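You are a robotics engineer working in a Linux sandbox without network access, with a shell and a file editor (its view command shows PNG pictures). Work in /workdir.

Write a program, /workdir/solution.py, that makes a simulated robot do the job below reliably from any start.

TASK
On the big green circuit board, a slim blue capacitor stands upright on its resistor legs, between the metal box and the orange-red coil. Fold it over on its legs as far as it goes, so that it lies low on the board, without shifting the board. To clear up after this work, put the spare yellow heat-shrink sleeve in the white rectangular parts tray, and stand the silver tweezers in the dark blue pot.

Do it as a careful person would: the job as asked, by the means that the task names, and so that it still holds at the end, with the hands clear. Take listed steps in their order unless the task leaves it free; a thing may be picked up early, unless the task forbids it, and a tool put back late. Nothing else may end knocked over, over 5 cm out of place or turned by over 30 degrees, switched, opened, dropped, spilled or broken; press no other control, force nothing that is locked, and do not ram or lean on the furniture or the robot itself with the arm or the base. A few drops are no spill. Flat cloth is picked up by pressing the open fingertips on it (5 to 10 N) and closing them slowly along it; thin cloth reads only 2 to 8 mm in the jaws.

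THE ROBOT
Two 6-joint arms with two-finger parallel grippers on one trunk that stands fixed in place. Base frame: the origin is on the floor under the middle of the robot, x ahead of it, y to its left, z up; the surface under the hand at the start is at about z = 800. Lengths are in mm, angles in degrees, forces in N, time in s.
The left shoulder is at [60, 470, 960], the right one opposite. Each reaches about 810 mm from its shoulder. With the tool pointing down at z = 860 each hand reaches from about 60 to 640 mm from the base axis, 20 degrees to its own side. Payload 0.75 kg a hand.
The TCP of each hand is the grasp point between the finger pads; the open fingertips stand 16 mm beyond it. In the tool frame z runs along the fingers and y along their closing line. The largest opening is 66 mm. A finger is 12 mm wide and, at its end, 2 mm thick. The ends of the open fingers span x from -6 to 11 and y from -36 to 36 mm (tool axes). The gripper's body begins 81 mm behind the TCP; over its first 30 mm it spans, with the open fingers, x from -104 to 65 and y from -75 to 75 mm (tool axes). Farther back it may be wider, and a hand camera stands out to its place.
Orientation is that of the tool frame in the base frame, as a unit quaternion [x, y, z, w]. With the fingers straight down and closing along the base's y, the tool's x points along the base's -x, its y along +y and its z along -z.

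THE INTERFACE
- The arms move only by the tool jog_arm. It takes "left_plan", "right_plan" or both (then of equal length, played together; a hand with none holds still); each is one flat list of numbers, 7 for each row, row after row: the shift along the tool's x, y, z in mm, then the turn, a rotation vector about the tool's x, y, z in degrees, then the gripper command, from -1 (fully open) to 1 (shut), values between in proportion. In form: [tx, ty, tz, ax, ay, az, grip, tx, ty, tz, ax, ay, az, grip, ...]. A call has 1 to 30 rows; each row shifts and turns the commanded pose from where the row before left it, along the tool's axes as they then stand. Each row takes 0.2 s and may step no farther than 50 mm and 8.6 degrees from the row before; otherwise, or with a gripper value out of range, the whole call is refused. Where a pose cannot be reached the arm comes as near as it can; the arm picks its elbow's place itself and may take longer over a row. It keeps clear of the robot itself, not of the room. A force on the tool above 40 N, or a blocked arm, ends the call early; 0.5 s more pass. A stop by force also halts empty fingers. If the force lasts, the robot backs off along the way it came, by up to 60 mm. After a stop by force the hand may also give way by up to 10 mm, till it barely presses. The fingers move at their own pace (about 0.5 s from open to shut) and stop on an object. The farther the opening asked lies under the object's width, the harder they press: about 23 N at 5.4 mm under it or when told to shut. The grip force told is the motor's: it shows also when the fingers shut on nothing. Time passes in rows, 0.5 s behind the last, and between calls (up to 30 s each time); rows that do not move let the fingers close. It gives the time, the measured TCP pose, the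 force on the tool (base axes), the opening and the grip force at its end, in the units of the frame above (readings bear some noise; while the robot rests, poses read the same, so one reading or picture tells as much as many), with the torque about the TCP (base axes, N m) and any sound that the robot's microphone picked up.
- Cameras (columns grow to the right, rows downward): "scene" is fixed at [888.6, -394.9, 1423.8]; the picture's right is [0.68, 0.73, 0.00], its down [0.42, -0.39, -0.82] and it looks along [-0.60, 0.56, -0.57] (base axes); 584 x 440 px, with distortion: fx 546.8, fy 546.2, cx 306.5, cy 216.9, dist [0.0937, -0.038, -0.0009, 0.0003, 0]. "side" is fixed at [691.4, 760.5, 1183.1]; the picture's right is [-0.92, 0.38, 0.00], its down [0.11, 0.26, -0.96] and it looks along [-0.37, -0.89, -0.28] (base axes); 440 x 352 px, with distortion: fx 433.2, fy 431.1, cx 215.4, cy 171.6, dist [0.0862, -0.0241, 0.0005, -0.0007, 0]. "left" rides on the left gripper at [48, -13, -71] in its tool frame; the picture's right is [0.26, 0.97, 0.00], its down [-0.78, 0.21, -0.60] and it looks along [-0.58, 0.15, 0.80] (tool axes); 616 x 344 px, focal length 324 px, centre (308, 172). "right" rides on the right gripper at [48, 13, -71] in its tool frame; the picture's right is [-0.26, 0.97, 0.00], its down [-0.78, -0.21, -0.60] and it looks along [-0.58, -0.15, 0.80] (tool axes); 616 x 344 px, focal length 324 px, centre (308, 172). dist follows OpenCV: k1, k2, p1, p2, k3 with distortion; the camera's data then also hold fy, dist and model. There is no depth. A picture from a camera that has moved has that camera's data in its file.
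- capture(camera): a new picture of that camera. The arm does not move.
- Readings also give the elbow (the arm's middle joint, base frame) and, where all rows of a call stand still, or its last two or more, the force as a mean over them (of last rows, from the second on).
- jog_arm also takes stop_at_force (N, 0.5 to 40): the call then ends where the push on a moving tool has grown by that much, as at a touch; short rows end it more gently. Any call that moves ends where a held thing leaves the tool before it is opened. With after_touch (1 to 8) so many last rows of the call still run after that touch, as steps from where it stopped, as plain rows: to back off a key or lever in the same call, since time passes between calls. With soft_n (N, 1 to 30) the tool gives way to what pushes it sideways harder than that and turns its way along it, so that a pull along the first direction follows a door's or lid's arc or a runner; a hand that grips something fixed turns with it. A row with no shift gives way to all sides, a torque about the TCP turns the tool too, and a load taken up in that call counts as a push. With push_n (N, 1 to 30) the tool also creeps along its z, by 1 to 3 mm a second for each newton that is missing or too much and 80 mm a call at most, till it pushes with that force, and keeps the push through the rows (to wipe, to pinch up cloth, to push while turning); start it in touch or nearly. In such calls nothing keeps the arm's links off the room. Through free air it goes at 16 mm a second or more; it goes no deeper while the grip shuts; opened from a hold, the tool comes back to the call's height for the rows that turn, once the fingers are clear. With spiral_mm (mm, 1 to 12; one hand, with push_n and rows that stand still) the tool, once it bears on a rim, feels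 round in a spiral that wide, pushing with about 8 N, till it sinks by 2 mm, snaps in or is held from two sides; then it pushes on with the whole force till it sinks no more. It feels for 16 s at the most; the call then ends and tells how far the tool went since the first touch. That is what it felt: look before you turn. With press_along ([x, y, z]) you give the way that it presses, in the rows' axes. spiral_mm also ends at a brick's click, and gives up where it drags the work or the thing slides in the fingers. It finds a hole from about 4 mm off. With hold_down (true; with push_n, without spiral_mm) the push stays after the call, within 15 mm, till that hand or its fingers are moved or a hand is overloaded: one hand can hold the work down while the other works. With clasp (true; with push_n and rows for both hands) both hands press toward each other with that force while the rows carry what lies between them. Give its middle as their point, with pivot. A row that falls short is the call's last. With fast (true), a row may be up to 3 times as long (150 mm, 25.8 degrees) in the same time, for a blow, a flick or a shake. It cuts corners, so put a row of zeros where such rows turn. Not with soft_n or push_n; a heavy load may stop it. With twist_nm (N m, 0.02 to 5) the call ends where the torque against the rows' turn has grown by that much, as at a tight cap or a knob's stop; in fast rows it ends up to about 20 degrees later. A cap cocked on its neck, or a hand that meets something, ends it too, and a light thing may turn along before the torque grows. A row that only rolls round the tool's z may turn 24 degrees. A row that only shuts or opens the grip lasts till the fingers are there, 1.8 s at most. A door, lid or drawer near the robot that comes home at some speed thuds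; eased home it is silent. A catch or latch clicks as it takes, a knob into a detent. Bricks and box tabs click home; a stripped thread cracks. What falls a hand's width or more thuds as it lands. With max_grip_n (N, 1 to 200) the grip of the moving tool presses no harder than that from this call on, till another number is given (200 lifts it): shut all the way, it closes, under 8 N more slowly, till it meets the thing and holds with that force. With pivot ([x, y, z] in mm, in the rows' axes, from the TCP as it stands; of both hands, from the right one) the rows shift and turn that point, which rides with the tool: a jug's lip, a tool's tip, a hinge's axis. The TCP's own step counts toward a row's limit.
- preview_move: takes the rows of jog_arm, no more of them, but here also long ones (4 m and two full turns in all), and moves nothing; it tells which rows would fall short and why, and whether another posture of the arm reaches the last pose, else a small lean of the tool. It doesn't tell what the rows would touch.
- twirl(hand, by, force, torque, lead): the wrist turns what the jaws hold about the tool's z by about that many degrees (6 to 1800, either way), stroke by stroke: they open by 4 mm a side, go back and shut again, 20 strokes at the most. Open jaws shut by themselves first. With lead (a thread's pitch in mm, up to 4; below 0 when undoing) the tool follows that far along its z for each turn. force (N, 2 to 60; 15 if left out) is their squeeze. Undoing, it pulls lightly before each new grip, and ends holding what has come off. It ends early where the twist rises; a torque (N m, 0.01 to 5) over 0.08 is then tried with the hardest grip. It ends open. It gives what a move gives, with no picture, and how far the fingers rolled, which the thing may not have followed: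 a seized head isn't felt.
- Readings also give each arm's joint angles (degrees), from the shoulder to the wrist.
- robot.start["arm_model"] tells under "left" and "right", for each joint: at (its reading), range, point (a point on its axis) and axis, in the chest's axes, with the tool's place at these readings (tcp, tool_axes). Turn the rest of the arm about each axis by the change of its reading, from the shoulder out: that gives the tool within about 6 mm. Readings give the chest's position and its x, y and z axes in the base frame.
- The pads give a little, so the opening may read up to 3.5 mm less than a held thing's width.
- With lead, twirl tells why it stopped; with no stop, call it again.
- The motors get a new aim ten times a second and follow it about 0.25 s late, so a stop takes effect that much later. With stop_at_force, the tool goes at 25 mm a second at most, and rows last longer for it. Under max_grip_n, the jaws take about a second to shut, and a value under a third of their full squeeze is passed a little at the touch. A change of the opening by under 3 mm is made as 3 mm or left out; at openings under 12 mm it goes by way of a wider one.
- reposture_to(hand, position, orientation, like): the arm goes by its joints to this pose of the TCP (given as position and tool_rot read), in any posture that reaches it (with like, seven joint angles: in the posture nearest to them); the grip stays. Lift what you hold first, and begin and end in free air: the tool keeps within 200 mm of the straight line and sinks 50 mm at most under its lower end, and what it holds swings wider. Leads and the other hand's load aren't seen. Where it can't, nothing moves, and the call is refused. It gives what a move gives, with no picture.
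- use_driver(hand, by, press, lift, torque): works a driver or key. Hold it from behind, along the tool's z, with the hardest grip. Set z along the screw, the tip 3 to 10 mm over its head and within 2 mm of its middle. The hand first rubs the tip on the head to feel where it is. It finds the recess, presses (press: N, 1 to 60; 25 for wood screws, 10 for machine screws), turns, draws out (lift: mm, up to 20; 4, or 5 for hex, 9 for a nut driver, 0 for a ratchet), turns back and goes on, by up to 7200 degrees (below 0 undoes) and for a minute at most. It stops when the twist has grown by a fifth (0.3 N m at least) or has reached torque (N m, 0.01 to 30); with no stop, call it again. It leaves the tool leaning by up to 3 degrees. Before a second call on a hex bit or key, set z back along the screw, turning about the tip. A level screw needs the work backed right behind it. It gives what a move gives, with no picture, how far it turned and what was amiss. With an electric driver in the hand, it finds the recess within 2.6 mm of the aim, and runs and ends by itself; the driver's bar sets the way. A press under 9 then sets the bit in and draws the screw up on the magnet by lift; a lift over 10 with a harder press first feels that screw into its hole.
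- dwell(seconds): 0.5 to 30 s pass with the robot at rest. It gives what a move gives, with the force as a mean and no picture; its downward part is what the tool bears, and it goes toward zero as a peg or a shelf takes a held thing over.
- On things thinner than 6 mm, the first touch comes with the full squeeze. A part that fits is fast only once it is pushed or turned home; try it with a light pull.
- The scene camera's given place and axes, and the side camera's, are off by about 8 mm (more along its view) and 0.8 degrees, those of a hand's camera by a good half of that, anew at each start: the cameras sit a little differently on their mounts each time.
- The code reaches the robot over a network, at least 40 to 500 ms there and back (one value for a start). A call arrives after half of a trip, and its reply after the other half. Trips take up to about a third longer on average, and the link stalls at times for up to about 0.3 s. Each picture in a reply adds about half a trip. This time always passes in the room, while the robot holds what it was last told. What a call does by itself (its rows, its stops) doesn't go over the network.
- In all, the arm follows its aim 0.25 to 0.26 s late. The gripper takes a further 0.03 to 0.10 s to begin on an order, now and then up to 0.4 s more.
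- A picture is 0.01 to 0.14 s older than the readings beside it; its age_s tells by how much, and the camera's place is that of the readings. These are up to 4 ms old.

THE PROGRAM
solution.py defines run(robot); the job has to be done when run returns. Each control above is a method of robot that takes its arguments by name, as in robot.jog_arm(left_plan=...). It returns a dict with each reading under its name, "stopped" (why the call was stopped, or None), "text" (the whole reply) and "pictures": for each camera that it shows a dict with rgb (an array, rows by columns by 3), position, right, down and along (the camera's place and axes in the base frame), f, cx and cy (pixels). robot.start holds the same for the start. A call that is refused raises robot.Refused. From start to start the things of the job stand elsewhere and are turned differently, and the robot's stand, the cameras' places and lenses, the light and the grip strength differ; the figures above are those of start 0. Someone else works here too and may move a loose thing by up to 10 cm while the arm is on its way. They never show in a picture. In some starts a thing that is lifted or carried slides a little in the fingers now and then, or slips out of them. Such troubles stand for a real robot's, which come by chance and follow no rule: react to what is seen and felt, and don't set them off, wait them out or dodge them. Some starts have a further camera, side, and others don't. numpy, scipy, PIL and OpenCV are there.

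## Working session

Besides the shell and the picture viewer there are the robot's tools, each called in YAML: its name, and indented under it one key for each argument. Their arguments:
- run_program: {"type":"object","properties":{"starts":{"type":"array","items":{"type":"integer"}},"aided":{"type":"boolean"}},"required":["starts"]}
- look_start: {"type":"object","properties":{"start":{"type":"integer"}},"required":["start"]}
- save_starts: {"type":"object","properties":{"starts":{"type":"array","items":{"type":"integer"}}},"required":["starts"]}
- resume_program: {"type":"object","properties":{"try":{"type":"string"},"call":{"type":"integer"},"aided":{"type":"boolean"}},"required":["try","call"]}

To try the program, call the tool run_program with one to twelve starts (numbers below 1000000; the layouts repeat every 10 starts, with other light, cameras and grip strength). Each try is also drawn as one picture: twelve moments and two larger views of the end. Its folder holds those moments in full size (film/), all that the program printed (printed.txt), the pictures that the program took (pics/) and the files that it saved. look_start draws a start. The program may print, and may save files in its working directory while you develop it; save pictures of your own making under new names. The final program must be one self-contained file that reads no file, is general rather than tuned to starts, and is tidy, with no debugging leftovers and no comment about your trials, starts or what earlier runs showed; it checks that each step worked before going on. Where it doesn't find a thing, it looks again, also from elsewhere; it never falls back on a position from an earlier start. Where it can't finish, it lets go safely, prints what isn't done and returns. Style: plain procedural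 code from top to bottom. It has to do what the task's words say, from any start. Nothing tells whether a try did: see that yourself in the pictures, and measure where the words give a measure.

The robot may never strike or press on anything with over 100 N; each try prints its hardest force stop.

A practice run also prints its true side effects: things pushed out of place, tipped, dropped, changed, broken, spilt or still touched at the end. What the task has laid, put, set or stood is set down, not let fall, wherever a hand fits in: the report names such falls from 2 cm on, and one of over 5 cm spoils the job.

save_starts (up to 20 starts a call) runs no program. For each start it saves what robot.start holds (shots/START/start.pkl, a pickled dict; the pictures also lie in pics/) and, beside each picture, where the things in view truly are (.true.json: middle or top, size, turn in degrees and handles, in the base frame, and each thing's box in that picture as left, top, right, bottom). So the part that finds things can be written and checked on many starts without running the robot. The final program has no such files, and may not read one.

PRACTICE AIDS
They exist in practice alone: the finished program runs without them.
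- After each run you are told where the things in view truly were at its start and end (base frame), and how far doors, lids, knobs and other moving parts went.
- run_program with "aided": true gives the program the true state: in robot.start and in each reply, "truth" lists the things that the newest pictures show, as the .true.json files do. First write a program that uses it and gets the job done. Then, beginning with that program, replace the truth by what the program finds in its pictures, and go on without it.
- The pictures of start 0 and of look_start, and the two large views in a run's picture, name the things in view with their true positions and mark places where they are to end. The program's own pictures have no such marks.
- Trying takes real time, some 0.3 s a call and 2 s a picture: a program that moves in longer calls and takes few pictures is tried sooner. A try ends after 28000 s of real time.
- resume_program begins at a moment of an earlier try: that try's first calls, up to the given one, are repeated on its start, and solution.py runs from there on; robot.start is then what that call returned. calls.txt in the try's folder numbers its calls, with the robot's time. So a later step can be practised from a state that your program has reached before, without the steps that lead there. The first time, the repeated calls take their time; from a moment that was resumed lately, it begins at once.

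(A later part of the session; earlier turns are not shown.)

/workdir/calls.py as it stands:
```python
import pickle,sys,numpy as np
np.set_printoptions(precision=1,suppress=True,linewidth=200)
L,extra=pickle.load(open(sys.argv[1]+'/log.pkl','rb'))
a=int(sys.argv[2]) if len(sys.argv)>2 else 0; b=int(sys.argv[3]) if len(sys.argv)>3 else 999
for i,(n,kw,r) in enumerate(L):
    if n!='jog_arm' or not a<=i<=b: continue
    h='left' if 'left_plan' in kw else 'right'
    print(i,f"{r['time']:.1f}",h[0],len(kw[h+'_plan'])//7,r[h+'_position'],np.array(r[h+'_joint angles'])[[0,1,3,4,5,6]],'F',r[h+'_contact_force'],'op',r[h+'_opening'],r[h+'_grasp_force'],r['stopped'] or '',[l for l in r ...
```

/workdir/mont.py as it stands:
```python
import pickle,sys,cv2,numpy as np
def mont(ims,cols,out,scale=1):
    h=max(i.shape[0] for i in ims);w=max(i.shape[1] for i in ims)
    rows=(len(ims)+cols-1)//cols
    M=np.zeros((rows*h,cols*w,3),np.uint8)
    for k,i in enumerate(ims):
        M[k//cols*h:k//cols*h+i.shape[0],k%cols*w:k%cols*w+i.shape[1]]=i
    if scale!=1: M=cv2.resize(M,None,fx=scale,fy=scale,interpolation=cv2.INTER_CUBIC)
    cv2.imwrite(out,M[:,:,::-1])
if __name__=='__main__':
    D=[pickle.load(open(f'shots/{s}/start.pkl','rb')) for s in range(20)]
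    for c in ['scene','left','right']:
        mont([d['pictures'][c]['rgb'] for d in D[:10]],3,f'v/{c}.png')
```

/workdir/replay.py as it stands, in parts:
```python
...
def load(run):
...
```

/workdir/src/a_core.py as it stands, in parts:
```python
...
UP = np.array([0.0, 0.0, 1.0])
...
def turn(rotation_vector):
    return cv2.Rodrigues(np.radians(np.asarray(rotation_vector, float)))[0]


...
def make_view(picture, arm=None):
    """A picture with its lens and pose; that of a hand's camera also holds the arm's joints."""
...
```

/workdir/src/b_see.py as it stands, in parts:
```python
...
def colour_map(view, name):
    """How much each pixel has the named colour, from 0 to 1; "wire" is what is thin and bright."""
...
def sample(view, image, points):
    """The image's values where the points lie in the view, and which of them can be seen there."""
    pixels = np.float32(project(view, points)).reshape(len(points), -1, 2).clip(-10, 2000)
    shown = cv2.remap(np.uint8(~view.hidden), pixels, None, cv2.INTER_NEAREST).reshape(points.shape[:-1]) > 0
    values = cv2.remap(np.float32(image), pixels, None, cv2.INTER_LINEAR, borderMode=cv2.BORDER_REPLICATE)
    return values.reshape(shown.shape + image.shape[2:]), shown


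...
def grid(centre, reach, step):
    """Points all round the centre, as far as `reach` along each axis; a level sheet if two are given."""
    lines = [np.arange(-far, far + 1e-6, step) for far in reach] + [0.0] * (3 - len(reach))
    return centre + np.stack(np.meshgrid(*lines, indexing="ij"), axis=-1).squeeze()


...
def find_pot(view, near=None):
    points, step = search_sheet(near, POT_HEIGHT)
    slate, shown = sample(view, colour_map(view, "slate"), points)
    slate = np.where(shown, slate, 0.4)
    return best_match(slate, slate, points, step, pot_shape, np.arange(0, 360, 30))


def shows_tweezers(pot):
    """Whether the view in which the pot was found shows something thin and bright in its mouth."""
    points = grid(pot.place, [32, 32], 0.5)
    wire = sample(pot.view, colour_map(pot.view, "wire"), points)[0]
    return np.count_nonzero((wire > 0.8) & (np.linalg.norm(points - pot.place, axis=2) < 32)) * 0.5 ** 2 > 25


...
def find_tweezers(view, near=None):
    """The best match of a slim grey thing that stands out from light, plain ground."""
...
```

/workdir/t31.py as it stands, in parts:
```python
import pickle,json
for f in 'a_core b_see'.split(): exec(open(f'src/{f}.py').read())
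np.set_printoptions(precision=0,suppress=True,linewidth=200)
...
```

run_program:
  starts: [0,1,3]
  aided: true

```text
start 0: the program ran to its end; ended at 1009 s after 369 calls; force stops 1, the hardest at 40 N; side effects: none; picture: runs/020_start0/film.png
truly, at the start (base frame, mm): upright blue capacitor middle [663.0, 161.0, 824.0], turned to -0.0 degrees (shut 0.0, open 68.0); wide heat-shrink sleeve middle [410.0, 270.0, 803.0], turned -90.0 degrees; white parts tray top [380.0, 150.0, 803.0], turned -90.0 degrees; curved tweezers middle [357.0, 31.0, 801.0], turned 173.0 degrees; tool pot middle [443.0, -106.0, 840.0], turned 17.0 degrees; tweezers leaf middle [357.0, 31.0, 805.0], turned to 5.0 degrees (shut 5.0, open 0.0); cement resistor middle [362.0, 150.0, 806.0], turned -96.0 degrees; cement resistor middle [386.0, 150.0, 806.0], turned -82.0 degrees; one-amp ceramic fuse middle [416.0, 166.0, 806.0], turned -90.0 degrees; white parts tray middle [380.0, 150.0, 807.0], turned -90.0 degrees; two-amp ceramic fuse middle [410.0, 136.0, 806.0], turned -70.0 degrees; fine heat-shrink sleeve middle [510.0, -2.0, 803.0], turned -15.0 degrees; wide heat-shrink sleeve middle [534.0, -72.0, 805.0], turned -80.0 degrees; thin heat-shrink sleeve middle [538.0, -2.0, 803.0], turned -70.0 degrees; solid-core audio wire middle [581.0, -122.0, 803.0], turned -90.0 degrees; processor chip middle [600.0, 8.0, 811.0], turned -90.0 degrees
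truly, at the end (base frame, mm): upright blue capacitor middle [680.0, 161.0, 813.0], turned to 68.0 degrees (shut 0.0, open 68.0); wide heat-shrink sleeve middle [348.0, 164.0, 806.0], turned 167.0 degrees; white parts tray top [381.0, 148.0, 803.0], turned -90.0 degrees; curved tweezers middle [449.0, -125.0, 849.0], turned -143.0 degrees; tool pot middle [454.0, -121.0, 840.0], turned 15.0 degrees; flux brush middle [559.0, 395.0, 807.0], turned -28.0 degrees; iron cord middle [599.0, -400.0, 806.0]; block battery middle [593.0, -565.0, 808.0], turned 105.0 degrees; one-amp ceramic fuse middle [417.0, 164.0, 806.0], turned -90.0 degrees; cement resistor middle [363.0, 148.0, 806.0], turned -96.0 degrees; solvent dish middle [650.0, 435.0, 815.0], turned -90.0 degrees; cement resistor middle [387.0, 148.0, 806.0], turned -82.0 degrees; white parts tray middle [381.0, 148.0, 807.0], turned -90.0 degrees; test cartridge middle [546.0, -240.0, 809.0], turned -90.0 degrees; red test lead middle [547.0, -688.0, 806.0]; two-amp ceramic fuse middle [411.0, 134.0, 806.0], turned -70.0 degrees
truly, parts that move: upright blue capacitor turns from 0 (shut) to 68 (open) degrees: -0 at the start, -0 to 68 on the way, 68 at the end; tweezers leaf turns from 5 (shut) to 0 (open) degrees: 5 at the start, 4.4 to 5 on the way, 5 at the end; phase trimmer wheel turns from -130 (shut) to 130 (open) degrees: -0 at the start, -0 to -0 on the way, -0 at the end; hue trimmer wheel turns from -130 (shut) to 130 (open) degrees: -0 at the start, -0 to -0 on the way, -0 at the end; channel switch slides from 0 (shut) to 5 (open) mm: 0 at the start, 0 to 0.1 on the way, 0.1 at the end; board power switch slides from 0 (shut) to 6 (open) mm: 0 at the start, 0 to 0.1 on the way, 0.1 at the end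; reset button slides from 0 (shut) to 2 (open) mm: -0 at the start, -0 to -0 on the way, -0 at the end; tubing box lid turns from 0 (shut) to 110 (open) degrees: -0 at the start, -0 to -0 on the way, -0 at the end
18 angle 1.0 (-0.0, [663.0, 157.0])
34 r pot [ 445. -114.] 0.93
40 rest True [1.2 0.1 3.1]
42 shift [0.2 0. ] 1
47 behind True [-1.1  1.1 -1.2]
48 STOP right stopped in row 8 (right hand): the force on the tool passed its limit at 40 N (the readings are from after the stop); the commanded pose is now the measured one
59 shift [-0.1  0.4] 3
59 angle 1.0 (-0.0, [663.0, 158.0])
67 rest True [1.  0.2 2.9]
69 shift [0.2 0.8] 1
74 behind True [0.8 0.4 0.1]
76 end [-4.7 -2.6 -3.3]
87 shift [-0.8  0. ] 3
87 angle 68.0 (68.0, [663.0, 157.0])
Done: fold the capacitor over
92 l tray [379. 159.] 0.82
97 l sleeve [408. 278.] 0.73
106 picked True 6.5 ('z 799.9', array([ 1.2, -1. ]), 0)
116 l tray [381. 157.] 0.81
118 l sleeve [349. 171.] 0.76
Done: put the sleeve in the tray
120 l pot [447. -98.] 0.85
123 l tray [381. 157.] 0.83
128 l tweezers [360.  39.] 0.91
128 effort l 16
128 effort r 17
137 picked True 7.6 ('z 798.9', array([-38. ,   4.5]), 0)
148 l pot [447. -98.] 0.84
151 l tray [381. 157.] 0.84
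retry the tweezers cannot be found
248 r pot [ 456. -130.] 0.95
251 r tray [388. 143.] 0.65
320 STOP right time: 850.1
left_position: [324.8, 464.7, 1062.1]
left_tool_rot: [-0.032, 0.999, -0.023, 0.022]
left_contact_force: [0.4, 0.0, 0.0]
left_moment: [0.0, -0.03, 0.02]
left_opening: 66.1
left_grasp_force:
321 STOP right time: 852.9
left_position: [324.8, 464.7, 1062.1]
left_tool_rot: [-0.032, 0.999, -0.023, 0.022]
left_contact_force: [-0.1, 0.6, -0.7]
left_moment: [0.0, 0.01, 0.01]
left_opening: 66.1
left_grasp_force
322 STOP right time: 856.0
left_position: [324.8, 464.7, 1062.1]
left_tool_rot: [-0.032, 0.999, -0.023, 0.022]
left_contact_force: [0.0, -0.8, 0.4]
left_moment: [0.01, -0.02, -0.01]
left_opening: 66.1
left_grasp_for
323 STOP right time: 859.0
left_position: [324.8, 464.7, 1062.1]
left_tool_rot: [-0.032, 0.999, -0.023, 0.022]
left_contact_force: [0.0, -0.1, 1.2]
left_moment: [0.02, 0.0, 0.02]
left_opening: 66.1
left_grasp_force:
retry the tweezers cannot be found
369 l pot [ 459. -113.] 0.89
Done: stand the tweezers in the pot

start 1: the program ran to its end; ended at 668 s after 216 calls; force stops 0; side effects: none; picture: runs/020_start1/film.png
truly, at the start (base frame, mm): upright blue capacitor middle [663.0, 161.0, 824.0], turned to -0.0 degrees (shut 0.0, open 68.0); wide heat-shrink sleeve middle [410.0, 270.0, 803.0], turned -90.0 degrees; white parts tray top [380.0, 150.0, 803.0], turned -90.0 degrees; curved tweezers middle [336.0, 26.0, 801.0], turned -164.0 degrees; tool pot middle [374.0, -86.0, 840.0], turned -68.0 degrees; tweezers leaf middle [335.0, 26.0, 805.0], turned to 5.0 degrees (shut 5.0, open 0.0); one-amp ceramic fuse middle [416.0, 166.0, 806.0], turned -90.0 degrees; cement resistor middle [386.0, 150.0,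 806.0], turned -82.0 degrees; cement resistor middle [362.0, 150.0, 806.0], turned -96.0 degrees; white parts tray middle [380.0, 150.0, 807.0], turned -90.0 degrees; two-amp ceramic fuse middle [410.0, 136.0, 806.0], turned -70.0 degrees; flux brush middle [559.0, 395.0, 807.0], turned -28.0 degrees; video chip middle [609.0, 172.0, 811.0], turned -90.0 degrees; thin heat-shrink sleeve middle [538.0, -2.0, 803.0], turned -70.0 degrees; wide heat-shrink sleeve middle [534.0, -72.0, 805.0], turned -80.0 degrees; solvent dish middle [650.0, 435.0, 815.0], turned -90.0 degrees
truly, at the end (base frame, mm): upright blue capacitor middle [680.0, 161.0, 813.0], turned to 68.0 degrees (shut 0.0, open 68.0); wide heat-shrink sleeve middle [343.0, 165.0, 806.0], turned 162.0 degrees; white parts tray top [377.0, 150.0, 803.0], turned -90.0 degrees; curved tweezers middle [354.0, -68.0, 849.0], turned -142.0 degrees; tool pot middle [349.0, -71.0, 840.0], turned -66.0 degrees; flux brush middle [559.0, 395.0, 807.0], turned -28.0 degrees; iron cord middle [599.0, -400.0, 806.0]; block battery middle [593.0, -565.0, 808.0], turned 105.0 degrees; one-amp ceramic fuse middle [414.0, 166.0, 806.0], turned -90.0 degrees; cement resistor middle [361.0, 150.0, 806.0], turned -95.0 degrees; cement resistor middle [385.0, 150.0, 806.0], turned -82.0 degrees; white parts tray middle [377.0, 150.0, 807.0], turned -90.0 degrees; solvent dish middle [650.0, 435.0, 815.0], turned -90.0 degrees; red test lead middle [547.0, -688.0, 806.0]; test cartridge middle [546.0, -240.0, 809.0], turned -90.0 degrees; two-amp ceramic fuse middle [408.0, 136.0, 806.0], turned -70.0 degrees
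truly, parts that move: upright blue capacitor turns from 0 (shut) to 68 (open) degrees: -0 at the start, -0 to 68 on the way, 68 at the end; tweezers leaf turns from 5 (shut) to 0 (open) degrees: 5 at the start, 4.7 to 5 on the way, 5 at the end; phase trimmer wheel turns from -130 (shut) to 130 (open) degrees: -0 at the start, -0 to -0 on the way, -0 at the end; hue trimmer wheel turns from -130 (shut) to 130 (open) degrees: -0 at the start, -0 to -0 on the way, -0 at the end; channel switch slides from 0 (shut) to 5 (open) mm: 0 at the start, 0 to 0.1 on the way, 0.1 at the end; board power switch slides from 0 (shut) to 6 (open) mm: 0 at the start, 0 to 0 on the way, 0 at the end; reset button slides from 0 (shut) to 2 (open) mm: -0 at the start, -0 to -0 on the way, -0 at the end; tubing box lid turns from 0 (shut) to 110 (open) degrees: -0 at the start, -0 to -0 on the way, -0 at the end
18 angle 1.5 (-0.0, [663.0, 157.0])
34 r pot [383. -95.] 0.95
40 rest True [1.1 0.2 0.3]
42 shift [0.2 0.2] 1
47 behind True [ 0.1 -0.5  0.2]
49 end [-3.5 -3.2 -3.1]
60 shift [ 0.1 -0.3] 3
60 angle 68.0 (68.0, [663.0, 157.0])
Done: fold the capacitor over
65 l tray [388. 155.] 0.71
70 l sleeve [417. 276.] 0.72
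79 picked True 6.2 ('z 799.4', array([ 0.9, -0.2]), 0)
89 l tray [386. 155.] 0.79
91 l sleeve [354. 168.] 0.76
Done: put the sleeve in the tray
93 l pot [385. -81.] 0.96
96 l tray [386. 156.] 0.77
101 l tweezers [346.  29.] 0.89
101 effort l 13
101 effort r 13
111 picked True 4.3 ('z 801.3', array([38.5, 10.6]), 0)
122 l pot [386. -81.] 0.94
125 l tray [386. 156.] 0.79
183 STOP left time: 545.2
left_position: [193.4, -211.1, 851.6]
left_tool_rot: [0.559, 0.761, -0.215, 0.249]
left_contact_force: [1.1, -3.7, 6.9]
left_moment: [0.46, 0.19, -0.02]
left_opening: 66.0
left_grasp_force
184 STOP left time: 548.1
left_position: [191.1, -209.9, 851.3]
left_tool_rot: [0.558, 0.765, -0.216, 0.241]
left_contact_force: [1.0, -2.7, 6.4]
left_moment: [0.38, 0.2, 0.0]
left_opening: 66.0
left_grasp_force: 0
185 STOP left time: 551.3
left_position: [175.5, -218.8, 845.9]
left_tool_rot: [0.475, 0.799, -0.265, 0.255]
left_contact_force: [0.4, 5.9, 6.7]
left_moment: [0.41, 0.21, 0.01]
left_opening: 66.0
left_grasp_force: 
186 STOP left time: 554.5
left_position: [174.4, -220.5, 846.6]
left_tool_rot: [0.477, 0.8, -0.261, 0.253]
left_contact_force: [1.3, -6.7, 6.1]
left_moment: [0.43, 0.16, 0.04]
left_opening: 66.0
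left_grasp_force: 0
210 l tweezers [798. 362.] 0.55
210 effort l 83
210 effort r 999
213 picked False 66.0 None
216 l pot [361. -66.] 0.93
Done: stand the tweezers in the pot

start 3: the program ran to its end; ended at 387 s after 155 calls; force stops 0; side effects: none; picture: runs/020_start3/film.png
truly, at the start (base frame, mm): upright blue capacitor middle [663.0, 161.0, 824.0], turned to -0.0 degrees (shut 0.0, open 68.0); wide heat-shrink sleeve middle [410.0, 270.0, 803.0], turned -90.0 degrees; white parts tray top [380.0, 150.0, 803.0], turned -90.0 degrees; curved tweezers middle [302.0, 24.0, 801.0], turned -131.0 degrees; tool pot middle [424.0, 44.0, 840.0], turned 168.0 degrees; cement resistor middle [362.0, 150.0, 806.0], turned -96.0 degrees; one-amp ceramic fuse middle [416.0, 166.0, 806.0], turned -90.0 degrees; cement resistor middle [386.0, 150.0, 806.0], turned -82.0 degrees; white parts tray middle [380.0, 150.0, 807.0], turned -90.0 degrees; two-amp ceramic fuse middle [410.0, 136.0, 806.0], turned -70.0 degrees; tweezers leaf middle [302.0, 24.0, 805.0], turned to 5.0 degrees (shut 5.0, open 0.0); flux brush middle [559.0, 395.0, 807.0], turned -28.0 degrees; video chip middle [609.0, 172.0, 811.0], turned -90.0 degrees; thin heat-shrink sleeve middle [516.0, -32.0, 803.0], turned -125.0 degrees; wide heat-shrink sleeve middle [534.0, -72.0, 805.0], turned -80.0 degrees; thin heat-shrink sleeve middle [538.0, -2.0, 803.0], turned -70.0 degrees
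truly, at the end (base frame, mm): upright blue capacitor middle [679.0, 159.0, 813.0], turned to 68.0 degrees (shut 0.0, open 68.0); wide heat-shrink sleeve middle [344.0, 161.0, 806.0], turned 165.0 degrees; white parts tray top [378.0, 150.0, 803.0], turned -90.0 degrees; curved tweezers middle [428.0, 34.0, 851.0], turned -53.0 degrees; tool pot middle [424.0, 44.0, 840.0], turned 168.0 degrees; flux brush middle [559.0, 395.0, 807.0], turned -28.0 degrees; block battery middle [593.0, -566.0, 808.0], turned 105.0 degrees; iron cord middle [599.0, -400.0, 806.0]; red test lead middle [546.0, -688.0, 806.0]; one-amp ceramic fuse middle [415.0, 165.0, 806.0], turned -87.0 degrees; cement resistor middle [361.0, 149.0, 806.0], turned -96.0 degrees; test cartridge middle [545.0, -241.0, 809.0], turned -90.0 degrees; cement resistor middle [385.0, 149.0, 806.0], turned -83.0 degrees; white parts tray middle [378.0, 150.0, 807.0], turned -90.0 degrees; solvent dish middle [650.0, 435.0, 815.0], turned -90.0 degrees; black test lead middle [579.0, -700.0, 809.0]
truly, parts that move: upright blue capacitor turns from 0 (shut) to 68 (open) degrees: -0 at the start, -0 to 68 on the way, 68 at the end; tweezers leaf turns from 5 (shut) to 0 (open) degrees: 5 at the start, 5 to 5 on the way, 5 at the end; phase trimmer wheel turns from -130 (shut) to 130 (open) degrees: -0 at the start, -0 to -0 on the way, 0 at the end; hue trimmer wheel turns from -130 (shut) to 130 (open) degrees: -0 at the start, -0 to -0 on the way, 0 at the end; channel switch slides from 0 (shut) to 5 (open) mm: 0 at the start, 0 to 0 on the way, 0 at the end; board power switch slides from 0 (shut) to 6 (open) mm: 0 at the start, 0 to 0 on the way, 0 at the end; reset button slides from 0 (shut) to 2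 (open) mm: -0 at the start, -0 to -0 on the way, -0 at the end
18 angle 1.0 (-0.0, [663.0, 157.0])
34 r pot [404.  48.] 0.96
40 rest True [0.8 0.4 2.4]
42 shift [0.2 0. ] 1
47 behind True [0.1 0.8 2. ]
49 end [-5.2 -4.5 -9.6]
60 shift [-1.2 -0.8] 3
60 angle 1.0 (-0.0, [662.0, 156.0])
68 rest True [1.6 1.1 2.3]
70 shift [-0.8 -0.5] 1
75 behind True [ 0.1  1.6 -1.6]
77 end [-6.  -3.7 -6.6]
88 shift [-1.8 -1.8] 3
88 angle 67.5 (68.0, [661.0, 155.0])
Done: fold the capacitor over
93 l tray [382. 150.] 0.85
98 l sleeve [413. 270.] 0.74
108 picked True 6.2 ('z 797.6', array([-0.8,  0.3]), 0)
121 l tray [381. 150.] 0.80
123 l sleeve [348. 159.] 0.79
Done: put the sleeve in the tray
125 l pot [426.  44.] 0.95
128 l tray [381. 150.] 0.80
133 l tweezers [304.  23.] 0.90
133 effort l 11
133 effort r 14
143 picked True 7.6 ('z 797.7', array([-24.9, -28.7]), 0)
155 l pot [427.  44.] 0.85
Done: stand the tweezers in the pot
```

```bash
cd /workdir && cat > t32.py <<'E'
import pickle,sys,cv2,numpy as np
from mont import mont
for f in 'a_core b_see'.split(): exec(open(f'src/{f}.py').read())
ims=[]
for run in sys.argv[1:]:
    L,N=pickle.load(open(f'runs/{run}/log.pkl','rb'))
    for n in N:
        if len(n)>2 and n[2]=='pot':
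            k,kw,r=L[n[0]-1];v=make_view(r['pictures'][kw['camera']]);m=find_pot(v,np.append(n[3],880));m.view=v
            P=grid(m.place,[60,60],0.5);im=sample(v,v.rgb,P)[0].astype(np.uint8);w=sample(v,colour_map(v,'wire'),P)[0]
            t=[t for t in r['truth'] if 'curved' in t['name']]
            im=np.hstack([im,np.uint8(np.dstack([w]*3)*255)]).copy()
            cv2.putText(im,f"{run[4:]} {n[0]} {m.score:.2f} {shows_tweezers(m)} {t and (t[0]['centre'][2],t[0]['tilt'])}",(3,14),0,0.45,(255,0,0),1);ims.append(im)
mont(ims,3,'v/a.png')
E
python t32.py 020_start0 020_start1 020_start3; python calls.py runs/020_start1 170 190 | cut -c1-330
```

```text
170 501.4 l 12 [118.9, -93.4, 935.8] [83.6 40.5 52.6  1.3 79.1 17.5] F [1.6, -4.0, 5.1] op 66.0 0.0  
172 509.4 l 24 [160.2, 314.3, 967.3] [ 55.1 -31.2 136.8   2.   74.3  13.1] F [5.0, -9.9, 5.8] op 66.0 0.1  
174 517.5 l 25 [191.0, -110.5, 907.5] [77.2 39.6 61.1  0.4 60.8  6.3] F [1.0, -4.3, 6.2] op 66.0 0.0  
176 523.7 l 15 [116.8, -162.7, 895.2] [85.1 47.1 50.8 -0.8 59.2 18.1] F [0.0, -6.1, 6.2] op 66.0 0.0  
178 532.9 l 30 [149.6, 391.3, 965.7] [ 37.2 -47.5 145.4   2.5  81.3  19.3] F [6.7, -8.2, 3.9] op 66.0 0.0  
179 534.5 l 3 [149.3, 391.5, 965.4] [ 37.2 -47.5 145.5   2.5  81.4  19.3] F [5.6, -6.7, 1.7] op 66.0 0.0  
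181 544.0 l 30 [192.1, -209.1, 862.9] [79.3 53.8 49.4 -2.  38.9  7.7] F [0.5, -5.5, 5.1] op 66.0 0.2  
182 545.2 l 5 [193.4, -211.1, 851.6] [79.4 54.9 49.6 -2.4 37.1  8.2] F [1.1, -3.7, 6.9] op 66.0 0.0  ["left hand out of reach, approached as far as the arm can: row 1 (row 1: the arm would meet the robot's body; short by 7.0 mm and 0.0 degrees)"]
183 548.1 l 14 [191.1, -209.9, 851.3] [79.3 54.9 49.5 -1.4 37.9  7.9] F [1.0, -2.7, 6.4] op 66.0 0.1  ["left hand out of reach, approached as far as the arm can: row 10 (row 10: the arm would meet the robot's body; short by 11.0 mm and 0.0 degrees)"]
184 551.3 l 15 [175.5, -218.8, 845.9] [81.4 54.1 54.5 -6.6 28.5 24.5] F [0.4, 5.9, 6.7] op 66.0 0.0  ["left hand out of reach, approached as far as the arm can: row 11 (row 11: the arm would meet the robot's body; short by 16.0 mm and 0.0 degrees)"]
185 554.5 l 15 [174.4, -220.5, 846.6] [81.5 54.7 53.  -6.4 30.  24.1] F [1.3, -6.7, 6.1] op 66.0 0.1  ["left hand out of reach, approached as far as the arm can: row 11 (row 11: the arm would meet the robot's body; short by 16.0 mm and 0.0 degrees)"]
186 560.1 l 23 [295.1, -190.9, 834.9] [ 68.6  56.   53.4  14.   27.9 -63.8] F [2.2, -3.2, 8.1] op 65.9 0.1  
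188 568.4 l 25 [389.9, 64.3, 943.4] [49.8 33.2 63.7  3.  80.   5.6] F [14.8, -17.6, 0.6] op 66.0 0.1  
190 574.3 l 13 [316.0, 188.1, 965.5] [46.6  6.8 99.7  2.2 73.9 19.5] F [9.9, -11.7, 1.1] op 66.0 0.1  Traceback (most recent call last):
  File "/workdir/t32.py", line 8, in <module>
    if len(n)>2 and n[2]=='pot':
                    ^^^^^^^^^^^
ValueError: The truth value of an array with more than one element is ambiguous. Use a.any() or a.all()
```

View /workdir/v/a.png

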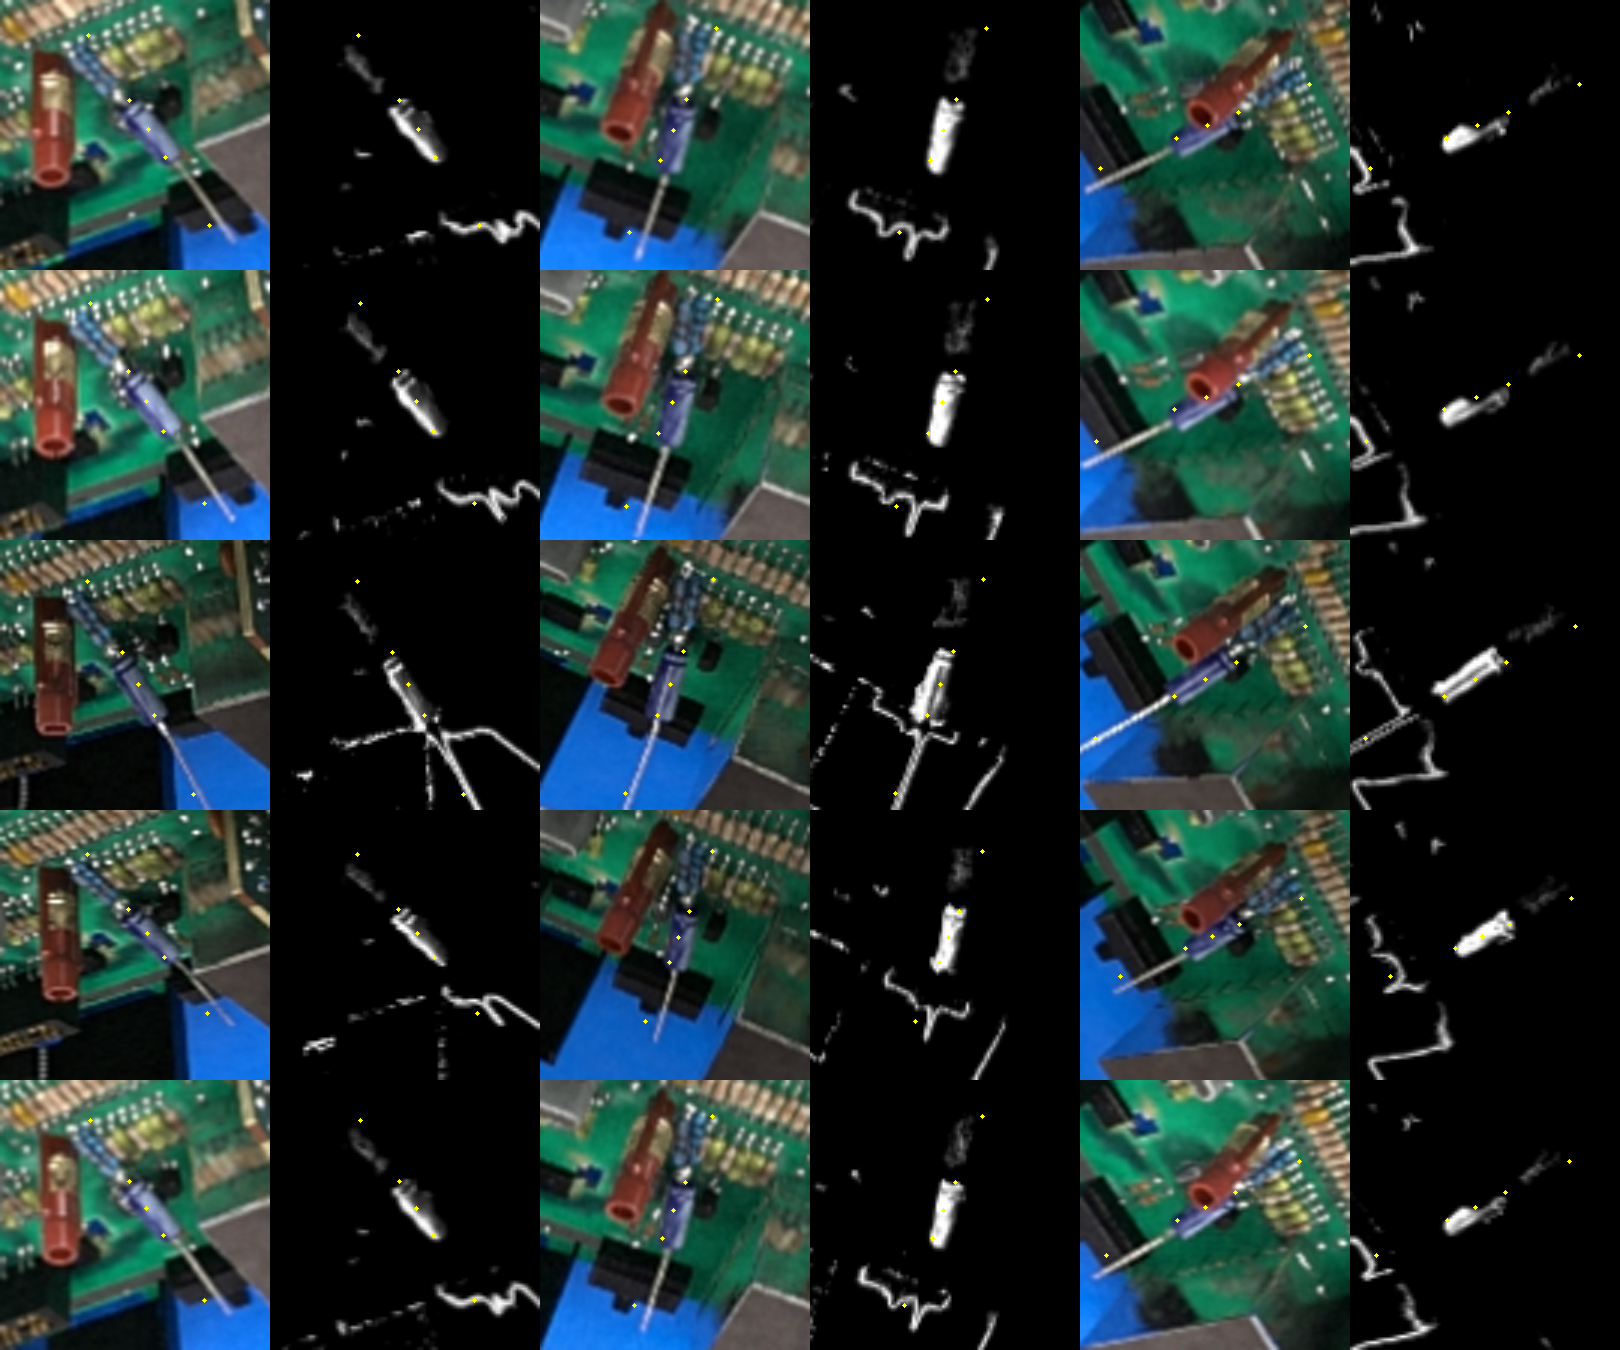

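```bash
cd /workdir && sed -i "s/if len(n)>2 and n\[2\]=='pot'/if len(n)>2 and str(n[2])=='pot'/" t32.py && python t32.py 020_start0 020_start1 020_start3 && python -c "
import cv2;print(cv2.imread('/workdir/v/a.png').shape)"
```

```text
(964, 1446, 3)
```

View /workdir/v/a.png

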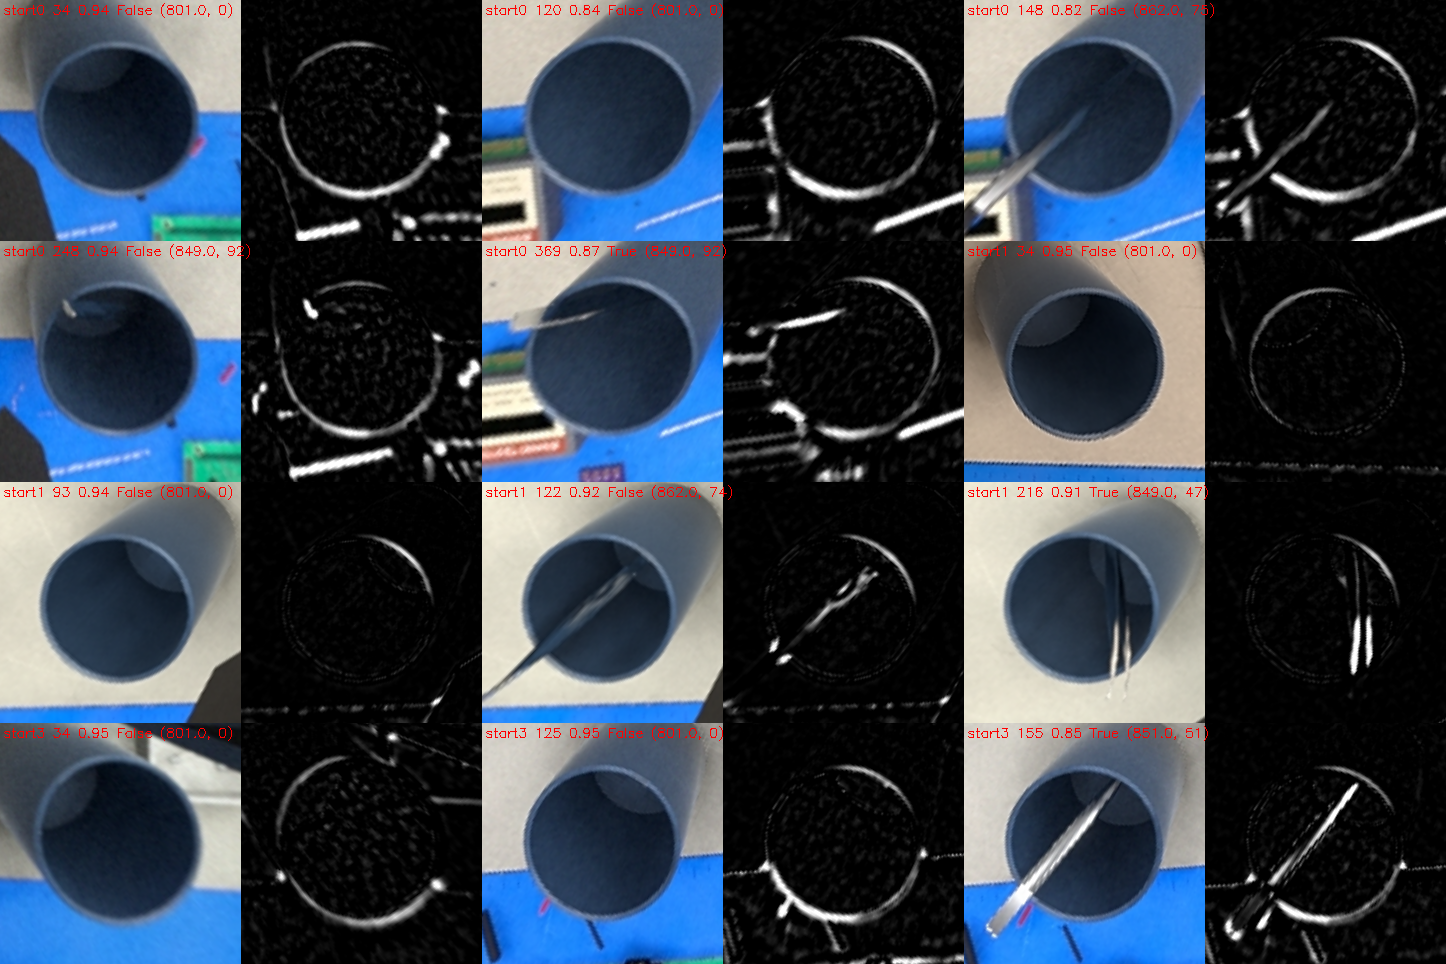

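```bash
cd /workdir && cat > t33.py <<'E'
import pickle,sys,cv2,numpy as np
from mont import mont
for f in 'a_core b_see'.split(): exec(open(f'src/{f}.py').read())
ims=[]
for run in sys.argv[1:]:
    L,N=pickle.load(open(f'runs/{run}/log.pkl','rb'))
    n=[n for n in N if len(n)>2 and str(n[2])=='tweezers'][0]
    for k,kw,r in [x for x in L[n[0]-1:] if x[0]=='capture'][:2]:
            v=make_view(r['pictures'][kw['camera']]);m=find_tweezers(v,np.append(n[3],800))
            t=[t for t in r['truth'] if 'curved' in t['name']][0];al=-turn(t['yaw']*UP)[:,0];al=m.along*np.sign(m.along@al)
            P=m.place+grid(np.zeros(3),[15,80],0.2)@np.array([np.cross(UP,al),al,UP]);im=sample(v,v.rgb,P)[0].astype(np.uint8)
            cv2.putText(im,f"{run[4:]} {m.score:.2f} {m.along@al:.0f}",(3,14),0,0.45,(255,0,0),1);ims.append(im)
mont(ims,2,'v/a.png')
E
python t33.py 020_start0 020_start1 020_start3; python calls.py runs/020_start3 41 52 | cut -c1-200;  python calls.py runs/020_start3 71 79 | cut -c1-200; python calls.py runs/020_start0 38 48 | cut -c1-200; python calls.py runs/020_start0 65 75 | cut -c1-200
```

```text
42 104.7 l 14 [609.3, 173.3, 918.0] [ 29.1  46.1  47.7  -2.4  66.5 -72.3] F [-21.3, 11.9, -2.4] op 66.1 0.1  
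43 106.5 l 3 [609.2, 171.3, 918.2] [ 29.3  46.2  47.4  -2.7  66.6 -72.1] F [-21.4, 12.3, -2.6] op 0.0 25.1  
44 110.8 l 18 [633.0, 163.1, 877.0] [ 29.   53.7  41.6  -3.2  62.9 -72.2] F [-25.3, 13.4, 0.1] op 0.0 25.6  
45 112.8 l 6 [643.7, 163.7, 875.3] [ 28.8  53.9  42.3  -4.2  59.1 -71.9] F [9.3, -5.4, 5.1] op 0.0 24.8  
46 114.7 l 6 [644.7, 166.4, 867.0] [ 28.7  54.3  43.2  -5.1  58.  -71.9] F [5.8, -3.4, 5.0] op 0.0 24.8  
47 117.0 r 8 [559.7, 7.5, 828.9] [44.  56.7 50.  -1.5 36.2  1.9] F [-0.7, -1.9, 15.4] op 0.0 26.0  
48 122.7 l 24 [685.8, 161.6, 826.9] [ 28.8  59.6  45.  -14.1  39.7 -49.3] F [-9.7, 5.2, 8.3] op 0.0 25.4  
49 125.7 l 11 [673.2, 167.2, 884.6] [ 28.9  51.8  48.6 -12.8  44.6 -50.9] F [25.6, -13.4, -2.9] op 0.0 25.5  
50 127.4 l 3 [671.8, 166.5, 884.1] [ 29.   51.7  48.8 -13.   44.6 -51. ] F [22.9, -11.8, -3.9] op 65.8 0.0  
51 130.6 r 12 [556.7, 5.5, 899.6] [43.9 51.1 47.2 -1.  44.8  1.8] F [-2.6, -1.7, -8.9] op 0.0 25.4  
52 132.3 r 3 [558.4, 5.1, 904.6] [43.9 50.8 46.9 -1.4 45.   2.2] F [11.2, 11.1, -4.2] op 66.1 0.1  
71 185.8 l 3 [609.6, 172.0, 916.4] [ 29.3  46.   48.2  -2.8  65.6 -72.1] F [-2.6, 2.7, 2.3] op 0.0 25.3  
72 190.1 l 18 [632.9, 163.0, 878.7] [ 29.2  52.9  43.   -3.7  61.7 -71.9] F [3.4, -2.7, 5.2] op 0.0 25.5  
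73 191.9 l 5 [639.2, 165.7, 868.3] [ 28.8  53.5  44.   -4.   58.8 -72.1] F [1.8, -0.9, 5.0] op 0.0 25.9  
74 193.8 l 6 [644.4, 166.7, 863.4] [ 28.9  54.   44.5  -5.6  56.8 -71.5] F [7.5, -3.6, 5.2] op 0.0 26.2  
75 196.2 r 8 [561.1, 8.2, 829.1] [44.  57.  49.6 -2.1 36.1  2.4] F [22.9, 23.2, 15.2] op 0.0 25.7  
76 201.8 l 23 [684.0, 161.8, 830.0] [ 28.9  59.   45.5 -14.4  40.1 -49.1] F [-2.7, 1.8, 11.9] op 0.0 25.8  
77 204.8 l 11 [672.8, 167.7, 886.4] [ 29.   51.6  48.7 -13.4  44.7 -50.6] F [23.5, -12.0, -4.4] op 0.0 25.5  
78 206.5 l 3 [672.1, 168.0, 886.8] [ 29.   51.3  49.2 -13.6  44.5 -50.7] F [28.1, -15.2, -2.0] op 65.8 0.1  
79 209.7 r 12 [560.1, 4.0, 898.7] [43.9 51.1 47.4 -2.1 44.1  2.2] F [-0.2, 0.6, -8.3] op 0.0 25.5  
38 84.8 r 7 [574.5, -0.7, 835.3] [41.7 60.2 40.7  3.1 45.1 -1.7] F [-0.4, 0.2, 4.1] op 0.0 17.9  
39 86.6 r 6 [573.2, -2.3, 828.0] [41.7 60.6 41.1  3.3 44.9 -2. ] F [-15.5, -12.9, 5.4] op 0.0 17.7  
40 92.0 l 24 [598.1, 204.9, 883.3] [ 25.4  43.5  58.3   2.8  61.8 -17.3] F [-6.7, 3.8, 2.5] op 66.1 0.0  
42 95.8 l 15 [613.5, 170.9, 916.4] [ 28.1  45.8  48.9   1.   63.7 -74.6] F [-12.3, 7.1, -0.4] op 66.1 0.1  
43 97.3 l 3 [613.5, 170.8, 916.2] [ 28.1  45.8  48.8   0.9  63.7 -75. ] F [-11.1, 6.2, 1.2] op 0.0 18.5  
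44 101.5 l 18 [634.6, 163.9, 877.2] [ 28.   52.4  44.3   0.2  60.  -74.5] F [-4.1, 1.5, 3.4] op 0.0 18.2  
45 103.1 l 5 [643.9, 164.1, 873.7] [ 27.9  53.   44.4  -0.9  57.  -74.7] F [3.0, -1.6, 5.6] op 0.0 18.5  
46 104.9 l 6 [646.2, 166.6, 865.9] [ 27.8  53.5  45.2  -1.8  55.5 -74.3] F [-6.2, 2.6, 3.4] op 0.0 18.1  
47 107.1 r 8 [572.3, -4.4, 828.1] [41.5 60.4 41.2  3.6 45.7 -2.1] F [3.1, 2.7, -0.5] op 0.0 0.0 stopped in row 8 (right hand): the force on the tool passed its limit at 40 N (the readings are from aft
48 108.7 l 5 [635.6, 172.7, 897.2] [ 27.8  47.8  50.   -1.9  55.9 -74.3] F [26.2, -13.7, -2.3] op 0.0 18.2  ['stops so far: 1, the hardest at 40 N']
65 154.7 r 6 [573.1, -0.1, 836.4] [41.9 60.1 40.6  2.9 45.5 -1.8] F [-0.2, 0.7, 4.9] op 0.0 18.1  ['stops so far: 1, the hardest at 40 N']
66 156.5 r 6 [573.1, -2.2, 827.8] [41.6 60.7 40.8  3.6 45.2 -2.3] F [12.4, 11.1, 10.5] op 0.0 18.3  ['stops so far: 1, the hardest at 40 N']
67 162.1 l 25 [596.5, 204.3, 889.8] [ 25.6  42.6  59.    2.7  61.6 -16.7] F [-20.6, 9.9, -1.4] op 66.1 0.0  ['stops so far: 1, the hardest at 40 N']
69 165.6 l 14 [614.5, 173.8, 921.4] [ 27.9  45.1  49.3   0.6  63.6 -74.9] F [-22.8, 13.2, -3.4] op 66.1 0.0  ['stops so far: 1, the hardest at 40 N']
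70 167.2 l 3 [614.8, 172.6, 920.0] [ 27.9  45.2  49.4   0.9  63.2 -74.9] F [7.1, -4.5, 4.7] op 0.0 17.3  ['stops so far: 1, the hardest at 40 N']
71 171.3 l 18 [634.7, 162.4, 882.5] [ 28.   51.6  45.    0.4  59.2 -74.7] F [5.9, -3.2, 5.5] op 0.0 17.4  ['stops so far: 1, the hardest at 40 N']
72 172.9 l 5 [642.0, 165.5, 871.7] [ 27.8  52.8  45.   -0.8  57.1 -74.6] F [-2.4, -0.2, 5.0] op 0.0 17.7  ['stops so far: 1, the hardest at 40 N']
73 174.5 l 5 [648.6, 166.8, 867.3] [ 27.8  53.2  45.6  -2.1  54.6 -74. ] F [-4.4, 1.5, 3.6] op 0.0 17.4  ['stops so far: 1, the hardest at 40 N']
74 176.7 r 8 [571.6, -3.4, 827.7] [41.5 60.7 40.7  4.1 46.1 -2.5] F [-5.4, -4.1, 15.4] op 0.0 18.3  ['stops so far: 1, the hardest at 40 N']
75 181.4 l 20 [687.7, 166.2, 836.1] [ 27.6  57.7  47.2 -10.4  37.7 -52.7] F [6.4, -4.5, 14.2] op 0.0 17.7  ['stops so far: 1, the hardest at 40 N']
```

View /workdir/v/a.png

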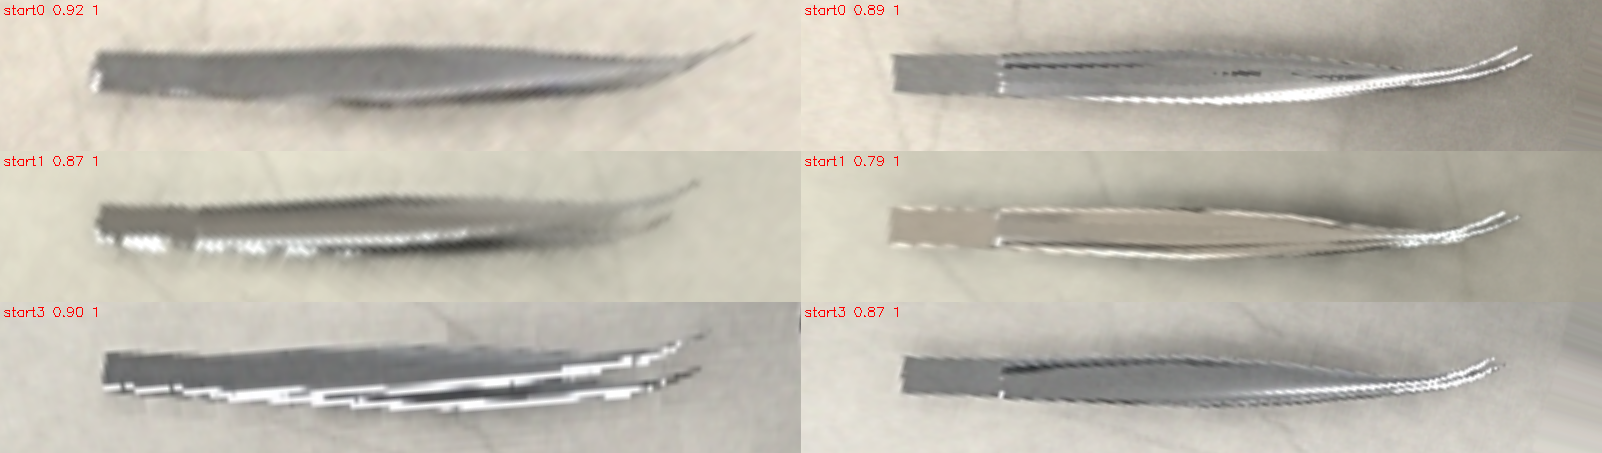

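```bash
cd /workdir && sed -n 45,52p runs/020_start3/calls.txt | cut -c1-120; python - <<'E'
import pickle,numpy as np
L,N=pickle.load(open('runs/020_start3/log.pkl','rb'))
rows=np.array(L[48][1]['left_plan']).reshape(-1,7);np.set_printoptions(precision=1,suppress=True);print(rows[:12])
open('solution.py','w').write(f'''import pickle
ROWS={rows.tolist()}
def run(robot):
    out=[robot.capture(camera='left'),robot.capture(camera='side')]
    for a,b in ((0,2),(2,4),(4,6),(6,8)):
        r=robot.jog_arm(left_plan=sum(ROWS[a:b],[]));print(r['left_position'],r['left_joint angles'])
        out+=[robot.capture(camera='left'),robot.capture(camera='side')]
        print([t['now'] for t in out[-1]['truth']+out[-2]['truth'] if 'upright' in t['name']])
    pickle.dump(out,open('log.pkl','wb'))
''')
E
```

```text
45 112.8 s jog_arm
46 114.7 s jog_arm
47 117.0 s jog_arm
48 122.7 s jog_arm
49 125.7 s jog_arm
50 127.4 s jog_arm
51 130.6 s jog_arm
52 132.3 s jog_arm
[[-1.9 -1.2  0.8  0.1 -0.   0.2  1. ]
 [-0.2  3.5  3.1 -1.7  0.1  0.1  1. ]
 [-2.2 10.5 -7.1 -1.6 -0.4 -0.2  1. ]
 [ 0.8  4.1  1.9 -1.3  0.2 -0.4  1. ]
 [ 1.3 -6.2  3.9  0.9  0.3  0.1  1. ]
 [ 0.4  3.9  2.9 -1.7  0.1 -1.5  1. ]
 [ 0.4  2.8  3.9 -1.3  0.1 -1.6  1. ]
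 [ 0.7  1.7  4.  -1.   0.1 -1.6  1. ]
 [ 0.8  1.2  4.2 -1.   0.1 -1.6  1. ]
 [ 0.8  0.7  4.5 -1.   0.1 -1.6  1. ]
 [-2.2  6.4 -3.5 -0.9 -0.4 -0.1  1. ]
 [ 0.8  0.3  4.6 -0.8  0.1 -1.6  1. ]]
```

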